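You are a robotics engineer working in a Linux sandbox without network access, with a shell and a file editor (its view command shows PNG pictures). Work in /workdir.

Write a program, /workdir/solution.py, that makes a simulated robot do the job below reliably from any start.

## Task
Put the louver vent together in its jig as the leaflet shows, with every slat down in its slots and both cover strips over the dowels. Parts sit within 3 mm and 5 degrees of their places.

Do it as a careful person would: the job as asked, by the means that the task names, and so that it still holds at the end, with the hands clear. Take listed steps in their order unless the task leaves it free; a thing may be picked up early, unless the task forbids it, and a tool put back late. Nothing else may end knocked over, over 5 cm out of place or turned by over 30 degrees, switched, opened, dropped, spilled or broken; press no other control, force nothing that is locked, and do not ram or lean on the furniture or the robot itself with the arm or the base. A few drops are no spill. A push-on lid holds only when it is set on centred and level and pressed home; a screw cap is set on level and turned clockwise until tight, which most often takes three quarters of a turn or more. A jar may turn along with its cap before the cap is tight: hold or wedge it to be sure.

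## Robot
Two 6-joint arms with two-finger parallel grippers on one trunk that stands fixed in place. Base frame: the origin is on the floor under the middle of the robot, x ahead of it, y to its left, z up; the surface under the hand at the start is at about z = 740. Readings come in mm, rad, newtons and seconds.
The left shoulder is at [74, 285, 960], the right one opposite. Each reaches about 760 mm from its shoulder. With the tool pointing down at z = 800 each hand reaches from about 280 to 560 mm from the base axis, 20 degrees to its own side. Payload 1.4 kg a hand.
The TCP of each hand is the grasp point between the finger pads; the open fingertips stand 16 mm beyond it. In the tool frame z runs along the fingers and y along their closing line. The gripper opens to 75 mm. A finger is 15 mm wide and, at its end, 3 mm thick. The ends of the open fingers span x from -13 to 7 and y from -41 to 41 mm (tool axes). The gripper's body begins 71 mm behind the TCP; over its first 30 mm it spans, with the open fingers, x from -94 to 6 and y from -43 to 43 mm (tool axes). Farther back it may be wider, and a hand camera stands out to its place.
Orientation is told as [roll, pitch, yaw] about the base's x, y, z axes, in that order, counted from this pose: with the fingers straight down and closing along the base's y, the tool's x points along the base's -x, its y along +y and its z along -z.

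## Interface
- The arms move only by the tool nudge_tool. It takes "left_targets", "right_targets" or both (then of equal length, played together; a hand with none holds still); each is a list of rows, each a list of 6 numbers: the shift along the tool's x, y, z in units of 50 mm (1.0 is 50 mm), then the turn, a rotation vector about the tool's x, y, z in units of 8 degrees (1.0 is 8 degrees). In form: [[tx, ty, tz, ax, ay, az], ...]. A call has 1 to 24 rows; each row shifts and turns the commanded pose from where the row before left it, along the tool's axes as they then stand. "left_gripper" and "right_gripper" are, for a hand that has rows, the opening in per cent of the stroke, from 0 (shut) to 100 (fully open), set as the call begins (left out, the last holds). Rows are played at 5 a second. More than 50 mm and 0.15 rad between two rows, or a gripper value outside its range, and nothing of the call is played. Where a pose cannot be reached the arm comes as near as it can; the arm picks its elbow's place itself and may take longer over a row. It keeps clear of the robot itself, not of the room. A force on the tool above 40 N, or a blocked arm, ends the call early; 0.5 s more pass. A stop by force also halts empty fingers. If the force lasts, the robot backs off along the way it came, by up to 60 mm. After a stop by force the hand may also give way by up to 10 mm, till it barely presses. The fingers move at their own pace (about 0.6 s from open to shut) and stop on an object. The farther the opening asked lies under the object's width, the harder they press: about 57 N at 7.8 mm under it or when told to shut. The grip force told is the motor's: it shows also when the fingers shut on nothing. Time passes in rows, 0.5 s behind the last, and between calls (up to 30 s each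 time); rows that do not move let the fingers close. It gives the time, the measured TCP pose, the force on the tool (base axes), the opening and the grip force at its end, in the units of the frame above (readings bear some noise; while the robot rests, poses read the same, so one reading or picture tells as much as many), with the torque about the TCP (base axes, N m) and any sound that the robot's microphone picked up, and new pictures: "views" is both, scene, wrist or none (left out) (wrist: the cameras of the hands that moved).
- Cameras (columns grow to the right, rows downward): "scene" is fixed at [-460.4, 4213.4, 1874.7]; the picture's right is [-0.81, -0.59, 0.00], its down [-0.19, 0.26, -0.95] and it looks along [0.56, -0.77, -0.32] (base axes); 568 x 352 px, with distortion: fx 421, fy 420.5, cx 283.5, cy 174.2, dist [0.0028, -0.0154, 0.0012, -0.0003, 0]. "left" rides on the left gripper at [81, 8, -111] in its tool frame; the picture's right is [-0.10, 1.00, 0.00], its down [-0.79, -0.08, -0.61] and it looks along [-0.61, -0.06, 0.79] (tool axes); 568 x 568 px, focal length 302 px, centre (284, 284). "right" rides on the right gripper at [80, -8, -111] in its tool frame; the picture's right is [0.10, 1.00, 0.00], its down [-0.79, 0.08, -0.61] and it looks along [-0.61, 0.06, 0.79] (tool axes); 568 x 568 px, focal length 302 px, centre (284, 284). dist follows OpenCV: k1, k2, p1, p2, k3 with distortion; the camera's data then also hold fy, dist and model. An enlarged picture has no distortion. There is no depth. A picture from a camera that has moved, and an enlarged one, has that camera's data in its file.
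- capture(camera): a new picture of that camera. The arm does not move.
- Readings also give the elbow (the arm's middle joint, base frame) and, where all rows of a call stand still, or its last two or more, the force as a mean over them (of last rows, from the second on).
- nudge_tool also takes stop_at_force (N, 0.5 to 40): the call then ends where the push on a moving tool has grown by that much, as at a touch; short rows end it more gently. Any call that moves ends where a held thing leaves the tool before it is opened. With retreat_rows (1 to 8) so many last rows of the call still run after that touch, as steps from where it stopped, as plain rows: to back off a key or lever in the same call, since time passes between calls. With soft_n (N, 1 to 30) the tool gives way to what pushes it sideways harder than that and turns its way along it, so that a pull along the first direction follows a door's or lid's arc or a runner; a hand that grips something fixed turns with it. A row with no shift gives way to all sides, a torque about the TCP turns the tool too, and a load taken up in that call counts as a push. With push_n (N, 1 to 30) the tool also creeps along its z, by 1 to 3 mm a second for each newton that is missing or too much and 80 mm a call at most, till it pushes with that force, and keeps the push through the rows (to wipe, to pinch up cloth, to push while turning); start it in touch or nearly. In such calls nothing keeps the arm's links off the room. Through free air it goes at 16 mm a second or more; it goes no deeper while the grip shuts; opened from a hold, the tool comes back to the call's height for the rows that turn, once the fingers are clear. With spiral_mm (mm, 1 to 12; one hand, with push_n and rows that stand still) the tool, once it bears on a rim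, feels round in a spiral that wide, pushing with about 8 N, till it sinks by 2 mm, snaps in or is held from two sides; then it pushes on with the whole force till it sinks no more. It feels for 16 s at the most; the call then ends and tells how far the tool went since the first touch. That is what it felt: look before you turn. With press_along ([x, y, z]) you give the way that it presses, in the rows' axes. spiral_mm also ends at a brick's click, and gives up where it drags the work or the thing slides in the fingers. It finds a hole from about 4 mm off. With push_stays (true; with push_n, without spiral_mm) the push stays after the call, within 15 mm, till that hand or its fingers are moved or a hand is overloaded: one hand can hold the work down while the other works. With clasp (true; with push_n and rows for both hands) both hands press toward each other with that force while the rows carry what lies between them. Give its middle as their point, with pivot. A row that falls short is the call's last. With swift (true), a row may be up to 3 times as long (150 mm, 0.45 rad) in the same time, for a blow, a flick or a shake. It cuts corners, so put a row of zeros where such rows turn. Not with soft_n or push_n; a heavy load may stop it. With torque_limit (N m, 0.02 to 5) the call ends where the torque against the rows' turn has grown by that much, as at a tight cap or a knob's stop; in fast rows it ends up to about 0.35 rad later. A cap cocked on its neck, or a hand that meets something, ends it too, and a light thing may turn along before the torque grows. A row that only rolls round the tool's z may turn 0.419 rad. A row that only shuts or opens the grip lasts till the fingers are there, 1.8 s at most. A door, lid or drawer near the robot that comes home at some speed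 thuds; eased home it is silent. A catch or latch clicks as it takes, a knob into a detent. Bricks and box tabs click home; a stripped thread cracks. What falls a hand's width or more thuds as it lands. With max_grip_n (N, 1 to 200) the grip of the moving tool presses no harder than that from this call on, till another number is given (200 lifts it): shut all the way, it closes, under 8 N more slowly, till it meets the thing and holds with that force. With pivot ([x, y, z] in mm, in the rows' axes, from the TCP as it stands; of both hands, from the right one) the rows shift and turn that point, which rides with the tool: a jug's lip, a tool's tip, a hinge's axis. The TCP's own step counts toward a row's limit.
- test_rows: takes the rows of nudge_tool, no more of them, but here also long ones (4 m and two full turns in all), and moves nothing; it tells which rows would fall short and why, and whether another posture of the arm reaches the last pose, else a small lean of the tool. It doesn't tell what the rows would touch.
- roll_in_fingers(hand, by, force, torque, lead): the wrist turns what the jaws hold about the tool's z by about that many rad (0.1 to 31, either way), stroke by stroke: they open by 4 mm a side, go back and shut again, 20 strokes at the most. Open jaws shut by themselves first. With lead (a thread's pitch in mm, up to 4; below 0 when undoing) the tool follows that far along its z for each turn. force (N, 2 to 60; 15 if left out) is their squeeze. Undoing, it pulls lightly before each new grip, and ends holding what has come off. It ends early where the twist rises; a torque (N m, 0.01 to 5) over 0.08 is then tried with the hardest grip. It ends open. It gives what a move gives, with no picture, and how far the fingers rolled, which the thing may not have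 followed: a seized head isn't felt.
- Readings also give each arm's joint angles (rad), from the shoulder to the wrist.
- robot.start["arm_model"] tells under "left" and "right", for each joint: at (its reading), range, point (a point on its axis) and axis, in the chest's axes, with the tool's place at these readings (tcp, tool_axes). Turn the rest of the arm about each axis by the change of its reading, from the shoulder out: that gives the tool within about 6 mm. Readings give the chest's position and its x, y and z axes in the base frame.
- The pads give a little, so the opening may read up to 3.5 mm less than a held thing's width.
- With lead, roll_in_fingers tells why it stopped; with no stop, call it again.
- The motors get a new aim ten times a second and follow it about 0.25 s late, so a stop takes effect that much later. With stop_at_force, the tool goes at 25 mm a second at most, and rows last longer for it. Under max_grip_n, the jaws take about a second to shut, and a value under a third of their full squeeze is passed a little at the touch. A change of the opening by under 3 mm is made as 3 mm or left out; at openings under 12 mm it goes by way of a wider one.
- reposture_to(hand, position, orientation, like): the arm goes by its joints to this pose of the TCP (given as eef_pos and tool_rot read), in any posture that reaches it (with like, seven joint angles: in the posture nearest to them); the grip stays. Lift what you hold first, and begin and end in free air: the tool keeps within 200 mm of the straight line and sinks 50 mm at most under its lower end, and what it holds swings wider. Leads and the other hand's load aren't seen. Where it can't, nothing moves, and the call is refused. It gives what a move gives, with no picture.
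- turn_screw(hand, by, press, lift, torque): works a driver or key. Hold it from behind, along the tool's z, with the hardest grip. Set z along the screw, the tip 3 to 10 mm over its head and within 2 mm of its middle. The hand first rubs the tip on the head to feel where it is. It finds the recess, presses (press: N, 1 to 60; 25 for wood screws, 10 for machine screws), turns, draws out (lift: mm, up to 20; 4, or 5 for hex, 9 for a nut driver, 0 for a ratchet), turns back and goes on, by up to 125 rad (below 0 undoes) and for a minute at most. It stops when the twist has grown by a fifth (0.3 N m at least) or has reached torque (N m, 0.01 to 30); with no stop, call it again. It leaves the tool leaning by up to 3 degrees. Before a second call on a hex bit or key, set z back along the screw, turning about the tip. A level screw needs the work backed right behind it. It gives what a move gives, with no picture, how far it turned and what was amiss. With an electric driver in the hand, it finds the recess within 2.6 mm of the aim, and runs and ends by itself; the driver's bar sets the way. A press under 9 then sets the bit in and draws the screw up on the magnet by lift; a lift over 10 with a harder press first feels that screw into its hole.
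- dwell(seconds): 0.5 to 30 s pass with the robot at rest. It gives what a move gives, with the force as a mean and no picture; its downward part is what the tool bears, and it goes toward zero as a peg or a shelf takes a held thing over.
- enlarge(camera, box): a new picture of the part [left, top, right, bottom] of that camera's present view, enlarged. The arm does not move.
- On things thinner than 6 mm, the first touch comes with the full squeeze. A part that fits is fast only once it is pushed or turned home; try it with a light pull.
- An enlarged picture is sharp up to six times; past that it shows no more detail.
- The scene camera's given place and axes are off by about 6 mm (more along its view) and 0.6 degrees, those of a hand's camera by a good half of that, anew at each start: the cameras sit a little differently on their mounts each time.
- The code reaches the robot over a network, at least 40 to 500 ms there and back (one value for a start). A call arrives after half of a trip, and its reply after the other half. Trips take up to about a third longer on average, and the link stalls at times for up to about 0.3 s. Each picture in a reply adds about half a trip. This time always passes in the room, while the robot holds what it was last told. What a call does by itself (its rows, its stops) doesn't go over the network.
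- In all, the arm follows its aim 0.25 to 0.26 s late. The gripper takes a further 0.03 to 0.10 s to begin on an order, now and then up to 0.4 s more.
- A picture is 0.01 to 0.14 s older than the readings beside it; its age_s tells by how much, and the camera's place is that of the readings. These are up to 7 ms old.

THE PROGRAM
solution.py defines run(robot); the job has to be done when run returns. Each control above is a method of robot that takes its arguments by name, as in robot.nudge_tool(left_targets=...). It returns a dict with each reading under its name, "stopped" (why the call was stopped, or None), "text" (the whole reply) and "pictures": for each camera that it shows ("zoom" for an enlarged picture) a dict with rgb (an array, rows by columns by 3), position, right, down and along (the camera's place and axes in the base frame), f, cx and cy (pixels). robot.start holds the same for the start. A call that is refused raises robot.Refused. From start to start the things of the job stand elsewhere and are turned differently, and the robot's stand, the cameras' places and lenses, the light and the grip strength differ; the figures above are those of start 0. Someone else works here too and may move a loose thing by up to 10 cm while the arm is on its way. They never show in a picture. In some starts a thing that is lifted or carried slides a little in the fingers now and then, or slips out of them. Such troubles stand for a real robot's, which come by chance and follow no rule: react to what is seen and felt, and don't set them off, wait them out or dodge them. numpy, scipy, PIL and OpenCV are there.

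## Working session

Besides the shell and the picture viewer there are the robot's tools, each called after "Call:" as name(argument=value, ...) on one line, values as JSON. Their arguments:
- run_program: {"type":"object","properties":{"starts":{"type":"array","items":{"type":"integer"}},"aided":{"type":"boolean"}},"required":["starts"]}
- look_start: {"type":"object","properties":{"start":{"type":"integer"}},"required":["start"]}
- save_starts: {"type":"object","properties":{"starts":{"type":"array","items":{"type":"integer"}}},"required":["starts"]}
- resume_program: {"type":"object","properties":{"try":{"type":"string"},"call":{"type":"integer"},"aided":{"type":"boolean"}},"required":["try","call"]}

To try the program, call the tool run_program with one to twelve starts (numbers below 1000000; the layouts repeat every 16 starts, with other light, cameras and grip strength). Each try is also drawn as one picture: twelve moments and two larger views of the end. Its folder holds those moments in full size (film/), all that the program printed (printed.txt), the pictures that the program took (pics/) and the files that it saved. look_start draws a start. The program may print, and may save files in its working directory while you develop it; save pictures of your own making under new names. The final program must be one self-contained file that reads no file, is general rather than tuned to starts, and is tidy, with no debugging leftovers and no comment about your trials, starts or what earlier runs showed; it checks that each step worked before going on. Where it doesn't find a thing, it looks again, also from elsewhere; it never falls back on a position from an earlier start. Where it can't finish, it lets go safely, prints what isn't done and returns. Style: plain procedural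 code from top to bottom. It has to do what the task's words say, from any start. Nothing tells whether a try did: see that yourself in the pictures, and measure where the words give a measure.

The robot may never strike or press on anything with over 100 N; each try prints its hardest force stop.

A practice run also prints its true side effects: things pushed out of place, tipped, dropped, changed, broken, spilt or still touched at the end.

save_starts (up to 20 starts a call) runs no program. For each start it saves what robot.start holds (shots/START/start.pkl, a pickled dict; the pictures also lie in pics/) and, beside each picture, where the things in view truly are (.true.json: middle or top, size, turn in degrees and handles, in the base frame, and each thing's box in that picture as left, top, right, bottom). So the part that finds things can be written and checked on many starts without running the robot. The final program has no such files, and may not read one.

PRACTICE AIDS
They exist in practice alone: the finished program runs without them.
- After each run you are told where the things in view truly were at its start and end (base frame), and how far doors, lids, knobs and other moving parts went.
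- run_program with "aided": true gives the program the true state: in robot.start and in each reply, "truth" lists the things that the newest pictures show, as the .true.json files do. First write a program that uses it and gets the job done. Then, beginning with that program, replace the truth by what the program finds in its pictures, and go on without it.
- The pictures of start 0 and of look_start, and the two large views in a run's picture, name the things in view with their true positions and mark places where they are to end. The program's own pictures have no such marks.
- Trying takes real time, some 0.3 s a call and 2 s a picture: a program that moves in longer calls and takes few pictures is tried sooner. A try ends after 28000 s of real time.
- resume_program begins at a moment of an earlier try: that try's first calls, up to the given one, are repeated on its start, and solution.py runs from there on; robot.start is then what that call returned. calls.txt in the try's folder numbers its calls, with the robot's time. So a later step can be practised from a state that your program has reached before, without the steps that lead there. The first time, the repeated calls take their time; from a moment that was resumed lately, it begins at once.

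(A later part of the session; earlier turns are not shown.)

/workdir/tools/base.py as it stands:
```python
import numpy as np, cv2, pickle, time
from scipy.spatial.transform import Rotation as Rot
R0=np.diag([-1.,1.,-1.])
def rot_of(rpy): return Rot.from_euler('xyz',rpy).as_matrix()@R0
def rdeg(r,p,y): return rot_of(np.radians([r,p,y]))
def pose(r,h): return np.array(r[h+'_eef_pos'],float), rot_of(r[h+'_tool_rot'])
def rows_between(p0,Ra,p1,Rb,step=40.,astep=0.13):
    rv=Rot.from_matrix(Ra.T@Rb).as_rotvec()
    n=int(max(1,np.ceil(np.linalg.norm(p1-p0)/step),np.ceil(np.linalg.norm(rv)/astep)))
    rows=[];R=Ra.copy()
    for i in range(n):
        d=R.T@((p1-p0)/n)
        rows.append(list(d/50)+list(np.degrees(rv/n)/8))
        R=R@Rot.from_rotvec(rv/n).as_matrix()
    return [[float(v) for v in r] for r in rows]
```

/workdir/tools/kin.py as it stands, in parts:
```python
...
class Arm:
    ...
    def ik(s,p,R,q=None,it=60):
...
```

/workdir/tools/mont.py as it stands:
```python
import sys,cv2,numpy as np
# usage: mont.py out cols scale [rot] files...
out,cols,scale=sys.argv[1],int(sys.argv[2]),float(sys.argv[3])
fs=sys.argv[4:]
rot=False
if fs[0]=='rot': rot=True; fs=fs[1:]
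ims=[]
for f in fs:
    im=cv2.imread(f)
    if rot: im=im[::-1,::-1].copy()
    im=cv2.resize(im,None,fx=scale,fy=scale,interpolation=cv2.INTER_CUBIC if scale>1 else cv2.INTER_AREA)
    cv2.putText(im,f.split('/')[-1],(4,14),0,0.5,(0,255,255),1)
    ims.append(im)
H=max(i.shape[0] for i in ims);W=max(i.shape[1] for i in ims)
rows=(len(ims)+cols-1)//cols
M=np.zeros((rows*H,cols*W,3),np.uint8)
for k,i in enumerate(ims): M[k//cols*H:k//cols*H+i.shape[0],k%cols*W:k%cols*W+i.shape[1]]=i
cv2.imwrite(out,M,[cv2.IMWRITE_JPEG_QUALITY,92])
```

View /workdir/view/a.jpg

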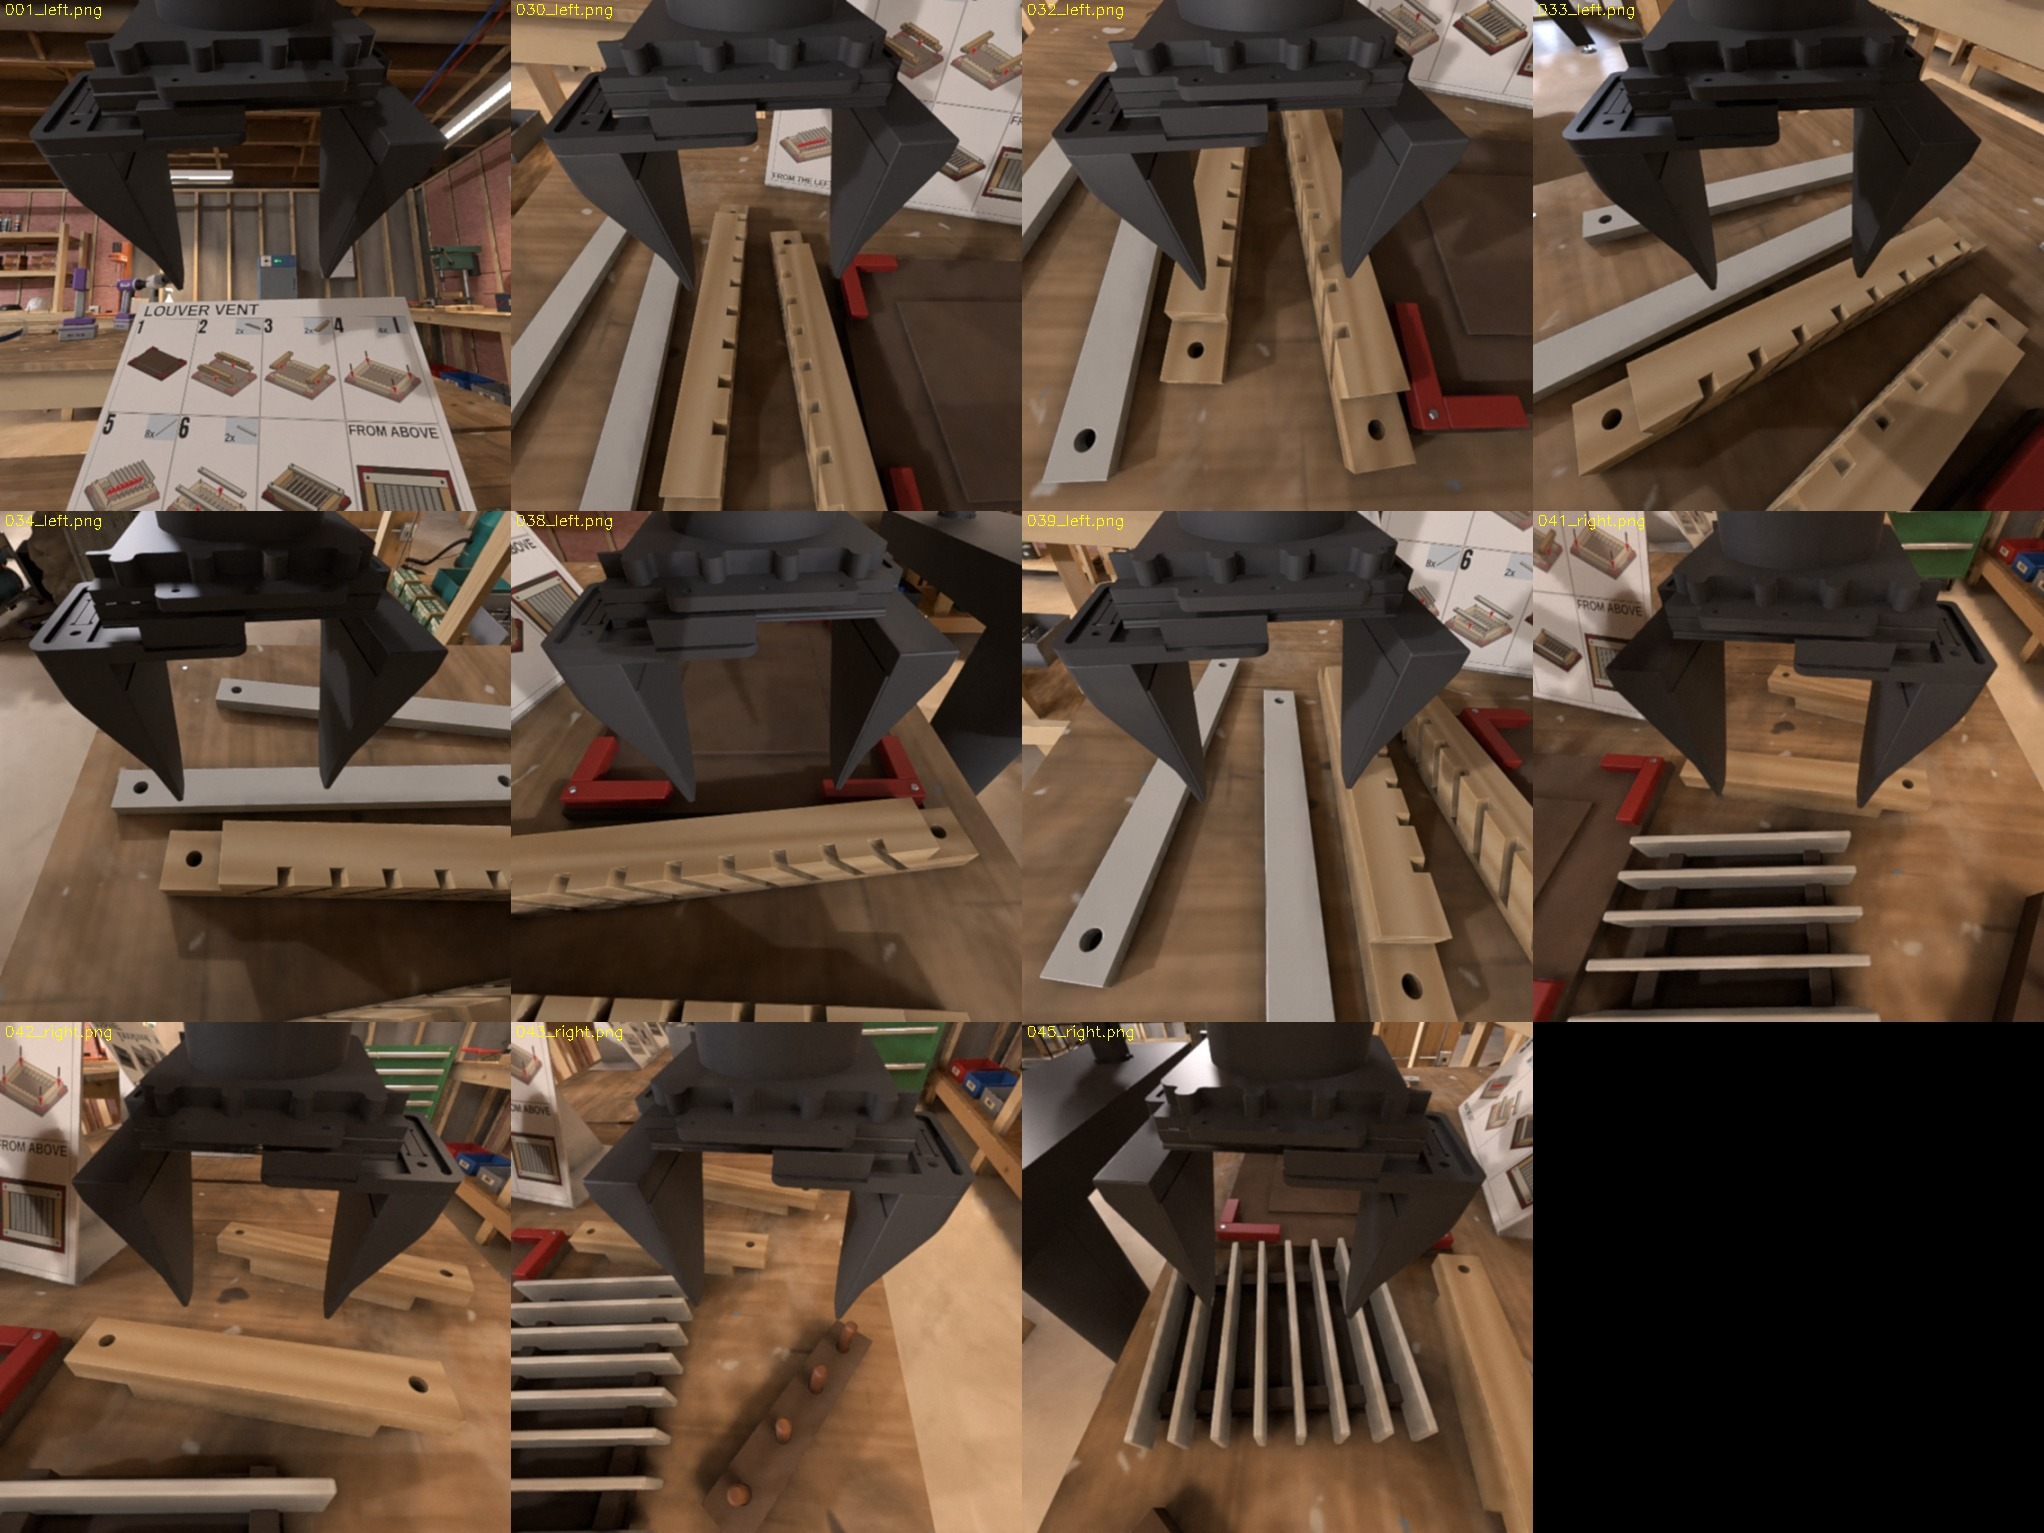

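```bash
cd /workdir; cat tools/base.py > solution.py; sed -n '4,$p' tools/kin.py >> solution.py; cat >> solution.py <<'EOF'
LOG=[]
def run(robot):
    st={'r':robot.start}
    arms={h:Arm(robot.start,h) for h in ('left','right')}
    def go(h,p,R,views='wrist',**k):
        p=np.array(p,float)
        rows=rows_between(*pose(st['r'],h),p,R,48,0.145)+[[0.]*6]*2
        while rows:
            r=robot.nudge_tool(**{h+'_targets':rows[:24]},**({'views':views} if len(rows)<=24 and views else {}),**k)
            rows=rows[24:]
        st['r']=r
        q,Q=pose(r,h)
        if np.linalg.norm(q-p)>7 or r['stopped']: print(h,p,'err',np.round(q-p,1),np.round(np.degrees(Rot.from_matrix(Q@R.T).as_rotvec()),2),r['stopped'],r[h+'_joint angles'],r['text'][:150])
        LOG.append(r)
        return r
    def zoom(h,box): LOG.append(robot.enlarge(camera=h,box=box))
    rng=np.random.default_rng(1)
    J=np.array([430,80,750.])
    def sample(h,n,yr,J):
        out=[]
        while len(out)<n:
            R=rdeg(rng.uniform(-35,35),rng.uniform(-30,15),0)@Rot.from_euler('z',rng.uniform(*yr),degrees=True).as_matrix()
            look=R@np.array([-0.38,0,0.925])
            if look[2]>-0.6: continue
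            c=J+np.r_[rng.uniform(-50,50,2),0]-look*rng.uniform(230,360)
            p=c-R@np.array([81,0,-111.])
            if p[2]<835 or p[0]>600 or p[0]<250 or c[0]<200: continue
            q,e=arms[h].ik(p,R)
            if e>1 or (np.minimum(q-arms[h].rng[:,0],arms[h].rng[:,1]-q)<0.15).any() or q[2]<0.5: continue
            out.append((p,R,q))
        res=[out.pop(0)]
        while out:
            k=np.argmin([np.linalg.norm(o[2]-res[-1][2]) for o in out]); res.append(out.pop(k))
        return res
    go('right',[300,-380,930],rdeg(0,0,0),None)
    for p,R,q in sample('left',30,(-60,110),J): go('left',p,R)
    go('left',[430,80,900],rdeg(0,0,0))
    go('left',[400,330,900],rdeg(0,0,0))
    go('left',[420,380,840],rdeg(0,0,-60))
    go('left',[420,350,830],rdeg(20,0,-90))
    zoom('left',[0,0,284,284]);zoom('left',[284,0,568,284]);zoom('left',[142,0,426,284])
    go('left',[380,380,900],rdeg(0,0,0))
    go('left',[500,240,930],rdeg(0,-50,0),None)
    for w in (100,70,40,15,0): go('left',[500,240,930],rdeg(0,-50,0),left_gripper=w)
    go('left',[330,400,930],rdeg(0,0,0),None,left_gripper=100)
    for p,R,q in sample('right',24,(-110,30),J): go('right',p,R)
    go('right',[500,20,930],rdeg(0,-50,25),None)
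    for w in (100,70,40,15,0): go('right',[500,20,930],rdeg(0,-50,25),right_gripper=w)
    print(robot.test_rows(right_targets=[[0,0,6,0,0,0]]))
    pickle.dump(LOG,open('log.pkl','wb'))
EOF
```

```text
(no output)
```

Call:
run_program(starts=[0,16,32], aided=true)

```text
start 0: the program ran to its end; ended at 151 s after 77 calls; force stops 0; side effects: none; picture: runs/005_start0/film.png
truly, at the start (base frame, mm): slotted stile middle [470.0, 347.0, 759.0], turned 6.0 degrees; short rail middle [579.0, -222.0, 759.0], turned -93.0 degrees; cover strip middle [470.0, 503.0, 746.0], turned 0.0 degrees; slotted stile middle [518.0, 438.0, 759.0], turned -3.0 degrees; short rail middle [713.0, -287.0, 759.0], turned 75.0 degrees; cover strip middle [543.0, 595.0, 746.0], turned -9.0 degrees; louver slat middle [311.0, -199.0, 766.0], turned -179.0 degrees; louver slat middle [339.0, -195.0, 766.0], turned -179.0 degrees; louver slat middle [367.0, -192.0, 766.0], turned -179.0 degrees; louver slat middle [395.0, -189.0, 766.0], turned -179.0 degrees; louver slat middle [423.0, -186.0, 766.0], turned -179.0 degrees; louver slat middle [450.0, -182.0, 766.0], turned -179.0 degrees; louver slat middle [478.0, -179.0, 766.0], turned -179.0 degrees; louver slat middle [506.0, -176.0, 766.0], turned -179.0 degrees; dowel middle [350.0, -348.0, 774.0], turned -123.0 degrees; dowel middle [388.0, -373.0, 774.0], turned -123.0 degrees
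truly, at the end (base frame, mm): slotted stile middle [399.0, 347.0, 759.0], turned 6.0 degrees; short rail middle [579.0, -222.0, 759.0], turned -93.0 degrees; cover strip middle [470.0, 503.0, 746.0], turned 0.0 degrees; slotted stile middle [518.0, 438.0, 759.0], turned -3.0 degrees; short rail middle [713.0, -287.0, 759.0], turned 75.0 degrees; cover strip middle [543.0, 595.0, 746.0], turned -9.0 degrees; slat comb middle [409.0, -187.0, 750.0], turned -83.0 degrees; louver leaflet middle [806.0, 162.0, 873.0], turned -101.0 degrees; dowel block middle [407.0, -385.0, 751.0], turned -123.0 degrees
.45600791  83.95508484 861.43014848] err [3.9 4.6 4.4] [-0.4  -0.31  0.56] None [0.876, 0.365, 0.0, 1.955, 0.621, 1.934, -0.911] time_s: 43.0
left_eef_pos: [355.4, 88.6, 865.8]
left_tool_rot: [0.384, 0.152, -1.719]
left_wrist_force: [0.0, 0.2, 0.2]
left_mean force: [-0.11, 0.12,
right [370.27744146  67.03327396 859.74745368] err [-0.9 -2.7 -7. ] [-0.43  0.87  0.02] None [0.953, 0.805, 0.0, 1.213, 0.867, 1.89, 0.267] time_s: 121.0
left_eef_pos: [328.3, 399.8, 933.5]
left_tool_rot: [0.004, -0.005, 0.0]
left_wrist_force: [-1.2, 0.1, -0.3]
left_mean force: [-0.3, -0.1
right [364.00397268 107.85786324 850.12467021] err [ 2.4  1.3 -6.6] [ 0.13  0.2  -0.1 ] None [0.932, 1.093, 0.0, 0.688, 1.312, 1.838, 1.403] time_s: 126.7
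left_eef_pos: [328.3, 399.9, 933.5]
left_tool_rot: [0.004, -0.005, 0.002]
left_wrist_force: [-0.3, 0.4, 1.2]
left_mean force: [-0.3, -0.
{'stopped': None, 'text': 'right hand would fall short: row 1 (row 1: the arm is stretched; short by 107.0 mm and 0.0 rad; no clear posture reaches the last pose from here)', 'right hand would fall short': 'row 1 (row 1: the arm is stretched; short by 107.0 mm and 0.0 rad; no clear posture reaches the last pose from here)', 'truth': [{'name': 'slotted stile', 'centre': [399.0, 347.0, 759.0], 'size': [336.0, 38.0, 38.0], 'yaw': 6.0, 'tilt': 0, 'foot_top_z': [740.0, 778.0]}, {'name': 'short rail', 'centre': [579.0, -222.0, 759.0], 'size': [240.0, 38.0, 38.0], 'yaw': -93.0, 'tilt': 0, 'foot_top_z': [740.0, 778.0]}, {'name': 'cover strip', 'centre': [470.0, 503.0, 746.0], 'size': [336.0, 34.0, 12.0], 'yaw': 0.0, 'tilt': 0, 'foot_top_z': [740.0, 752.0]}, {'name': 'slotted stile', 'centre': [518.0, 438.0, 759.0], 'size': [336.0, 38.0, 38.0], 'yaw': -3.0, 'tilt': 0, 'foot_top_z': [740.0, 778.0]}, {'name': 'short rail', 'centre': [713.0, -287.0, 759.0], 'size': [240.0, 38.0, 38.0], 'yaw': 75.0, 'tilt': 0, 'foot_top_z': [740.0, 778.0]}, {'name': 'cover strip', 'centre': [543.0, 595.0, 746.0], 'size': [336.0, 34.0, 12.0], 'yaw': -9.0, 'tilt': 0, 'foot_top_z': [740.0, 752.0]}, {'name': 'slat comb', 'centre': [409.0, -187.0, 750.0], 'size': [140.0, 224.0, 20.0], 'yaw': -83.0, 'tilt': 0, 'foot_top_z': [740.0, 760.0]}, {'name': 'louver leaflet', 'centre': [806.0, 162.0, 873.0], 'size': [420.0, 193.0, 265.0], 'yaw': -101.0, 'tilt': 0, 'foot_top_z': [740.0, 1005.0]}, {'name': 'dowel block', 'centre': [407.0, -385.0, 751.0], 'size': [38.0, 180.0, 22.0], 'yaw': -123.0, 'tilt': 0, 'foot_top_z': [740.0, 762.0]}], 'pictures': {}}

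start 16: the program ran to its end; ended at 152 s after 77 calls; force stops 0; side effects: none; picture: runs/005_start16/film.png
truly, at the start (base frame, mm): slotted stile middle [470.0, 347.0, 759.0], turned 6.0 degrees; short rail middle [579.0, -222.0, 759.0], turned -93.0 degrees; cover strip middle [470.0, 503.0, 746.0], turned 0.0 degrees; slotted stile middle [518.0, 438.0, 759.0], turned -3.0 degrees; short rail middle [713.0, -287.0, 759.0], turned 75.0 degrees; cover strip middle [543.0, 595.0, 746.0], turned -9.0 degrees; louver slat middle [311.0, -199.0, 766.0], turned -179.0 degrees; louver slat middle [339.0, -195.0, 766.0], turned -179.0 degrees; louver slat middle [367.0, -192.0, 766.0], turned -179.0 degrees; louver slat middle [395.0, -189.0, 766.0], turned -179.0 degrees; louver slat middle [423.0, -186.0, 766.0], turned -179.0 degrees; louver slat middle [450.0, -182.0, 766.0], turned -179.0 degrees; louver slat middle [478.0, -179.0, 766.0], turned -179.0 degrees; louver slat middle [506.0, -176.0, 766.0], turned -179.0 degrees; dowel middle [350.0, -348.0, 774.0], turned -123.0 degrees; dowel middle [388.0, -373.0, 774.0], turned -123.0 degrees
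truly, at the end (base frame, mm): slotted stile middle [470.0, 347.0, 759.0], turned 6.0 degrees; short rail middle [579.0, -222.0, 759.0], turned -93.0 degrees; cover strip middle [470.0, 503.0, 746.0], turned 0.0 degrees; slotted stile middle [518.0, 438.0, 759.0], turned -3.0 degrees; short rail middle [713.0, -287.0, 759.0], turned 75.0 degrees; cover strip middle [543.0, 595.0, 746.0], turned -9.0 degrees; louver slat middle [311.0, -199.0, 766.0], turned -179.0 degrees; louver slat middle [339.0, -195.0, 766.0], turned -179.0 degrees; louver slat middle [367.0, -192.0, 766.0], turned -179.0 degrees; louver slat middle [395.0, -189.0, 766.0], turned -179.0 degrees; louver slat middle [423.0, -186.0, 766.0], turned -179.0 degrees; louver slat middle [450.0, -182.0, 766.0], turned -179.0 degrees; louver slat middle [478.0, -179.0, 766.0], turned -179.0 degrees; louver slat middle [506.0, -176.0, 766.0], turned -179.0 degrees; dowel middle [350.0, -348.0, 774.0], turned -123.0 degrees; dowel middle [388.0, -373.0, 774.0], turned -123.0 degrees
ear posture reaches the last pose from here)', 'right hand would fall short': 'row 1 (row 1: the arm is stretched; short by 105.0 mm and 0.0 rad; no clear posture reaches the last pose from here)', 'truth': [{'name': 'slotted stile', 'centre': [470.0, 347.0, 759.0], 'size': [336.0, 38.0, 38.0], 'yaw': 6.0, 'tilt': 0, 'foot_top_z': [740.0, 778.0]}, {'name': 'short rail', 'centre': [579.0, -222.0, 759.0], 'size': [240.0, 38.0, 38.0], 'yaw': -93.0, 'tilt': 0, 'foot_top_z': [740.0, 778.0]}, {'name': 'cover strip', 'centre': [470.0, 503.0, 746.0], 'size': [336.0, 34.0, 12.0], 'yaw': 0.0, 'tilt': 0, 'foot_top_z': [740.0, 752.0]}, {'name': 'slotted stile', 'centre': [518.0, 438.0, 759.0], 'size': [336.0, 38.0, 38.0], 'yaw': -3.0, 'tilt':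 0, 'foot_top_z': [740.0, 778.0]}, {'name': 'short rail', 'centre': [713.0, -287.0, 759.0], 'size': [240.0, 38.0, 38.0], 'yaw': 75.0, 'tilt': 0, 'foot_top_z': [740.0, 778.0]}, {'name': 'cover strip', 'centre': [543.0, 595.0, 746.0], 'size': [336.0, 34.0, 12.0], 'yaw': -9.0, 'tilt': 0, 'foot_top_z': [740.0, 752.0]}, {'name': 'louver slat', 'centre': [311.0, -199.0, 766.0], 'size': [36.0, 183.0, 6.0], 'yaw': -179.0, 'tilt': 90, 'foot_top_z': [748.0, 784.0]}, {'name': 'louver slat', 'centre': [339.0, -195.0, 766.0], 'size': [36.0, 183.0, 6.0], 'yaw': -179.0, 'tilt': 90, 'foot_top_z': [748.0, 784.0]}, {'name': 'louver slat', 'centre': [367.0, -192.0, 766.0], 'size': [36.0, 183.0, 6.0], 'yaw': -179.0, 'tilt': 90, 'foot_top_z': [748.0, 784.0]}, {'name': 'louver slat', 'centre': [395.0, -189.0, 766.0], 'size': [36.0, 183.0, 6.0], 'yaw': -179.0, 'tilt': 90, 'foot_top_z': [748.0, 784.0]}, {'name': 'louver slat', 'centre': [423.0, -186.0, 766.0], 'size': [36.0, 183.0, 6.0], 'yaw': -179.0, 'tilt': 90, 'foot_top_z': [748.0, 784.0]}, {'name': 'louver slat', 'centre': [450.0, -182.0, 766.0], 'size': [36.0, 183.0, 6.0], 'yaw': -179.0, 'tilt': 90, 'foot_top_z': [748.0, 784.0]}, {'name': 'louver slat', 'centre': [478.0, -179.0, 766.0], 'size': [36.0, 183.0, 6.0], 'yaw': -179.0, 'tilt': 90, 'foot_top_z': [748.0, 784.0]}, {'name': 'louver slat', 'centre': [506.0, -176.0, 766.0], 'size': [36.0, 183.0, 6.0], 'yaw': -179.0, 'tilt': 90, 'foot_top_z': [748.0, 784.0]}, {'name': 'dowel', 'centre': [350.0, -348.0, 774.0], 'size': [10.0, 10.0, 58.0], 'yaw': -123.0, 'tilt': 0, 'foot_top_z': [745.0, 803.0]}, {'name': 'dowel', 'centre': [388.0, -373.0, 774.0], 'size': [10.0, 10.0, 58.0], 'yaw': -123.0, 'tilt': 0, 'foot_top_z': [745.0, 803.0]}], 'pictures': {}}

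start 32: the program ran to its end; ended at 150 s after 77 calls; force stops 0; side effects: none; picture: runs/005_start32/film.png
truly, at the start (base frame, mm): slotted stile middle [470.0, 347.0, 759.0], turned 6.0 degrees; short rail middle [579.0, -222.0, 759.0], turned -93.0 degrees; cover strip middle [470.0, 503.0, 746.0], turned 0.0 degrees; slotted stile middle [518.0, 438.0, 759.0], turned -3.0 degrees; short rail middle [713.0, -287.0, 759.0], turned 75.0 degrees; cover strip middle [543.0, 595.0, 746.0], turned -9.0 degrees; louver slat middle [311.0, -199.0, 766.0], turned -179.0 degrees; louver slat middle [339.0, -195.0, 766.0], turned -179.0 degrees; louver slat middle [367.0, -192.0, 766.0], turned -179.0 degrees; louver slat middle [395.0, -189.0, 766.0], turned -179.0 degrees; louver slat middle [423.0, -186.0, 766.0], turned -179.0 degrees; louver slat middle [450.0, -182.0, 766.0], turned -179.0 degrees; louver slat middle [478.0, -179.0, 766.0], turned -179.0 degrees; louver slat middle [506.0, -176.0, 766.0], turned -179.0 degrees; dowel middle [350.0, -348.0, 774.0], turned -123.0 degrees; dowel middle [388.0, -373.0, 774.0], turned -123.0 degrees
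truly, at the end (base frame, mm): slotted stile middle [470.0, 347.0, 759.0], turned 6.0 degrees; short rail middle [579.0, -222.0, 759.0], turned -93.0 degrees; cover strip middle [470.0, 503.0, 746.0], turned 0.0 degrees; slotted stile middle [518.0, 438.0, 759.0], turned -3.0 degrees; short rail middle [713.0, -287.0, 759.0], turned 75.0 degrees; cover strip middle [543.0, 595.0, 746.0], turned -9.0 degrees; louver slat middle [311.0, -199.0, 766.0], turned -179.0 degrees; louver slat middle [339.0, -195.0, 766.0], turned -179.0 degrees; louver slat middle [367.0, -192.0, 766.0], turned -179.0 degrees; louver slat middle [395.0, -189.0, 766.0], turned -179.0 degrees; louver slat middle [423.0, -186.0, 766.0], turned -179.0 degrees; louver slat middle [450.0, -182.0, 766.0], turned -179.0 degrees; louver slat middle [478.0, -179.0, 766.0], turned -179.0 degrees; louver slat middle [506.0, -176.0, 766.0], turned -179.0 degrees; slat comb middle [409.0, -187.0, 750.0], turned -83.0 degrees; louver leaflet middle [806.0, 162.0, 873.0], turned -101.0 degrees
es the last pose from here)', 'right hand would fall short': 'row 1 (row 1: the arm is stretched; short by 106.0 mm and 0.0 rad; no clear posture reaches the last pose from here)', 'truth': [{'name': 'slotted stile', 'centre': [470.0, 347.0, 759.0], 'size': [336.0, 38.0, 38.0], 'yaw': 6.0, 'tilt': 0, 'foot_top_z': [740.0, 778.0]}, {'name': 'short rail', 'centre': [579.0, -222.0, 759.0], 'size': [240.0, 38.0, 38.0], 'yaw': -93.0, 'tilt': 0, 'foot_top_z': [740.0, 778.0]}, {'name': 'cover strip', 'centre': [470.0, 503.0, 746.0], 'size': [336.0, 34.0, 12.0], 'yaw': 0.0, 'tilt': 0, 'foot_top_z': [740.0, 752.0]}, {'name': 'slotted stile', 'centre': [518.0, 438.0, 759.0], 'size': [336.0, 38.0, 38.0], 'yaw': -3.0, 'tilt': 0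, 'foot_top_z': [740.0, 778.0]}, {'name': 'short rail', 'centre': [713.0, -287.0, 759.0], 'size': [240.0, 38.0, 38.0], 'yaw': 75.0, 'tilt': 0, 'foot_top_z': [740.0, 778.0]}, {'name': 'cover strip', 'centre': [543.0, 595.0, 746.0], 'size': [336.0, 34.0, 12.0], 'yaw': -9.0, 'tilt': 0, 'foot_top_z': [740.0, 752.0]}, {'name': 'louver slat', 'centre': [311.0, -199.0, 766.0], 'size': [36.0, 183.0, 6.0], 'yaw': -179.0, 'tilt': 90, 'foot_top_z': [748.0, 784.0]}, {'name': 'louver slat', 'centre': [339.0, -195.0, 766.0], 'size': [36.0, 183.0, 6.0], 'yaw': -179.0, 'tilt': 90, 'foot_top_z': [748.0, 784.0]}, {'name': 'louver slat', 'centre': [367.0, -192.0, 766.0], 'size': [36.0, 183.0, 6.0], 'yaw': -179.0, 'tilt': 90, 'foot_top_z': [748.0, 784.0]}, {'name': 'louver slat', 'centre': [395.0, -189.0, 766.0], 'size': [36.0, 183.0, 6.0], 'yaw': -179.0, 'tilt': 90, 'foot_top_z': [748.0, 784.0]}, {'name': 'louver slat', 'centre': [423.0, -186.0, 766.0], 'size': [36.0, 183.0, 6.0], 'yaw': -179.0, 'tilt': 90, 'foot_top_z': [748.0, 784.0]}, {'name': 'louver slat', 'centre': [450.0, -182.0, 766.0], 'size': [36.0, 183.0, 6.0], 'yaw': -179.0, 'tilt': 90, 'foot_top_z': [748.0, 784.0]}, {'name': 'louver slat', 'centre': [478.0, -179.0, 766.0], 'size': [36.0, 183.0, 6.0], 'yaw': -179.0, 'tilt': 90, 'foot_top_z': [748.0, 784.0]}, {'name': 'louver slat', 'centre': [506.0, -176.0, 766.0], 'size': [36.0, 183.0, 6.0], 'yaw': -179.0, 'tilt': 90, 'foot_top_z': [748.0, 784.0]}, {'name': 'slat comb', 'centre': [409.0, -187.0, 750.0], 'size': [140.0, 224.0, 20.0], 'yaw': -83.0, 'tilt': 0, 'foot_top_z': [740.0, 760.0]}, {'name': 'louver leaflet', 'centre': [806.0, 162.0, 873.0], 'size': [420.0, 193.0, 265.0], 'yaw': -101.0, 'tilt': 0, 'foot_top_z': [740.0, 1005.0]}], 'pictures': {}}
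```

```bash
ls /workdir/runs
```

```text
002_start1
003_start0
004_start0
005_start0
005_start16
005_start32
```

```bash
cd /workdir; P=runs/005_start16/pics; ls $P | grep png | tr '\n' ' '; Z=($(ls $P/*zoom.png)); L=($(ls $P/*left.png)); python3 tools/mont.py view/a.jpg 3 1 rot ${Z[@]} ${L[31]} ${L[33]} ${L[12]}
```

```text
000_left.png 000_right.png 000_scene.png 002_left.png 003_left.png 005_left.png 006_left.png 007_left.png 009_left.png 010_left.png 011_left.png 013_left.png 014_left.png 015_left.png 017_left.png 018_left.png 019_left.png 021_left.png 022_left.png 023_left.png 025_left.png 026_left.png 027_left.png 029_left.png 030_left.png 031_left.png 033_left.png 034_left.png 036_left.png 037_left.png 039_left.png 040_left.png 041_left.png 043_left.png 044_left.png 046_left.png 047_left.png 049_zoom.png 050_zoom.png 051_zoom.png 052_left.png 055_left.png 056_left.png 057_left.png 058_left.png 060_left.png 062_right.png 064_right.png 065_right.png 066_right.png 068_right.png 069_right.png 070_right.png 072_right.png 073_right.png 074_right.png 075_right.png 077_right.png 078_right.png 079_right.png 080_right.png 082_right.png 083_right.png 084_right.png 085_right.png 087_right.png 088_right.png 089_right.png 091_right.png 092_right.png 094_right.png 096_right.png 097_right.png 098_right.png 099_right.png 
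```

View /workdir/view/a.jpg

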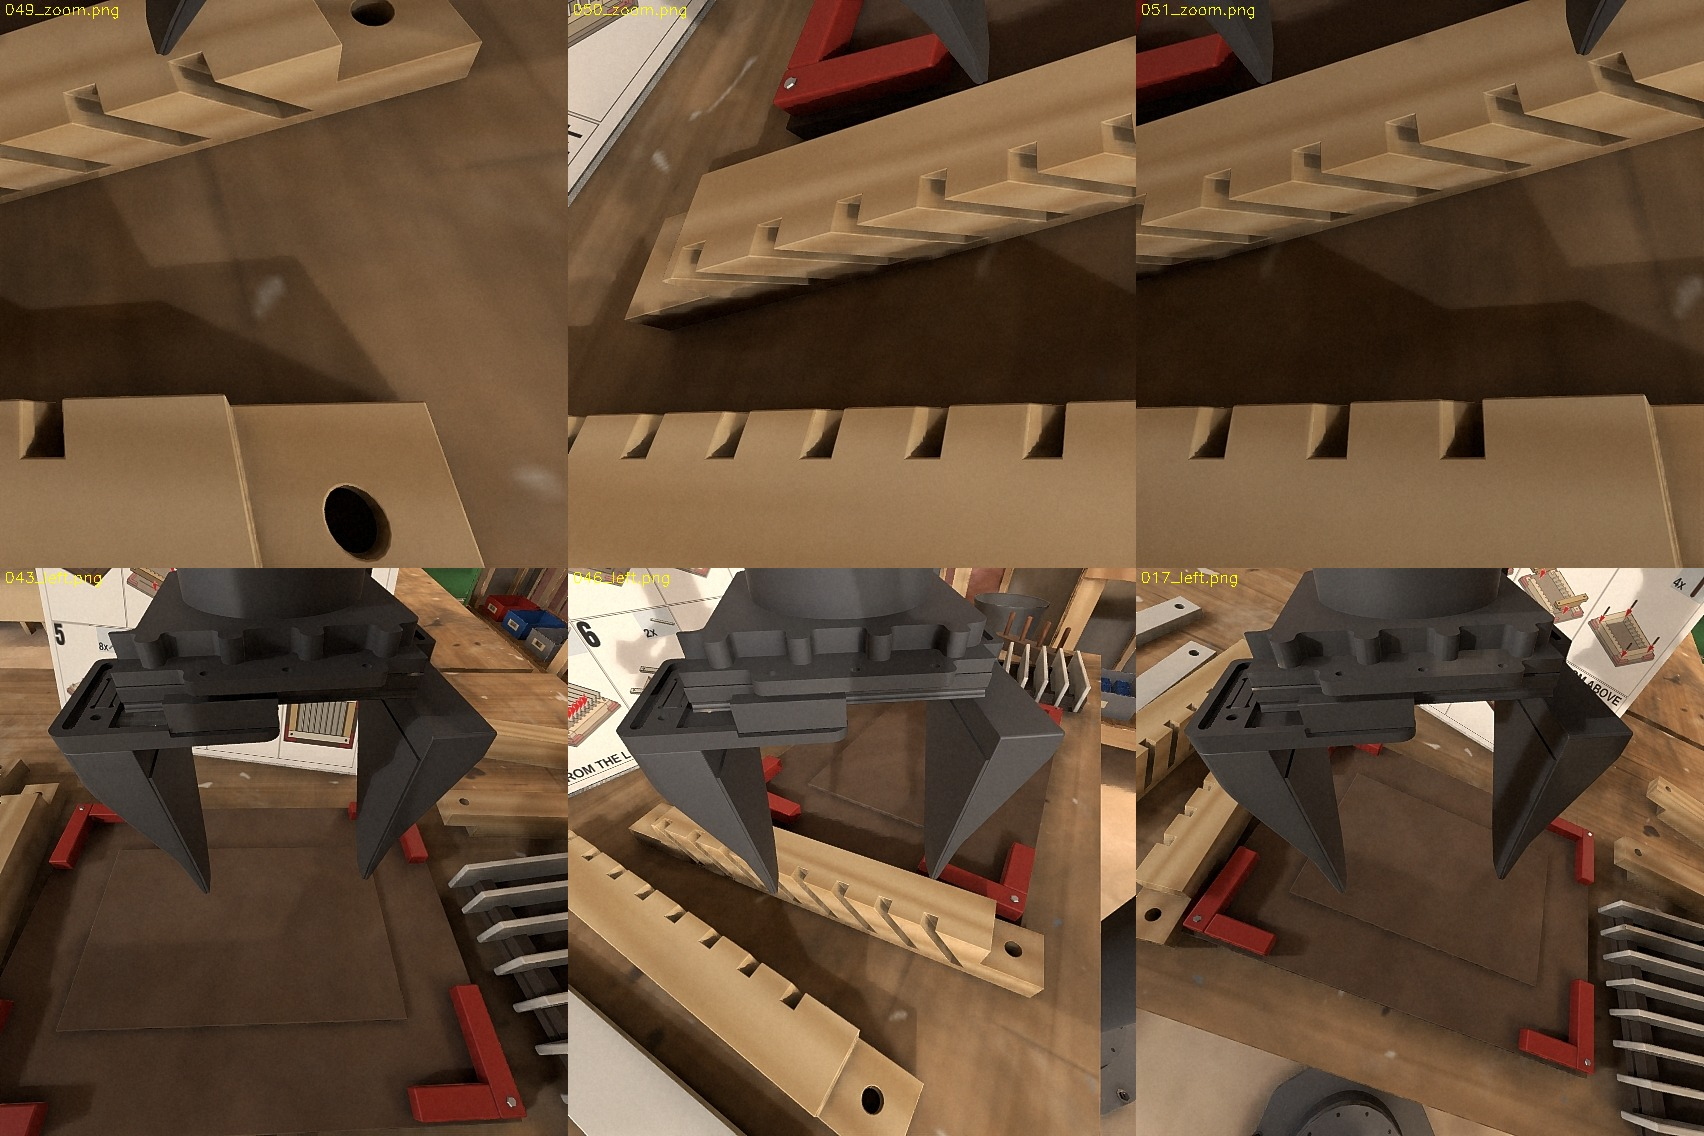

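```bash
cd /workdir
cat > /tmp/t.py <<'EOF'
import cv2,numpy as np,glob,json,sys
# red segmentation check + gripper silhouettes
ims=[]
for s in range(16):
    im=cv2.imread(f'shots/{s}/pics/000_left.png').astype(np.float32)
    b,g,r=cv2.split(cv2.GaussianBlur(im,(0,0),1)+8)
    red=np.log(r/g)-np.log(g/b)
    ims.append(cv2.resize(np.clip(red*250,0,255).astype(np.uint8),None,fx=.4,fy=.4,interpolation=cv2.INTER_AREA))
cv2.imwrite('view/a.jpg',np.vstack([np.hstack(ims[i:i+8]) for i in (0,8)]))
EOF
python3 /tmp/t.py;  P=runs/005_start16/pics; python3 tools/mont.py view/b.jpg 3 1 $P/055_left.png $P/057_left.png $P/060_left.png $P/094_right.png $P/097_right.png $P/099_right.png
```

```text
(no output)
```

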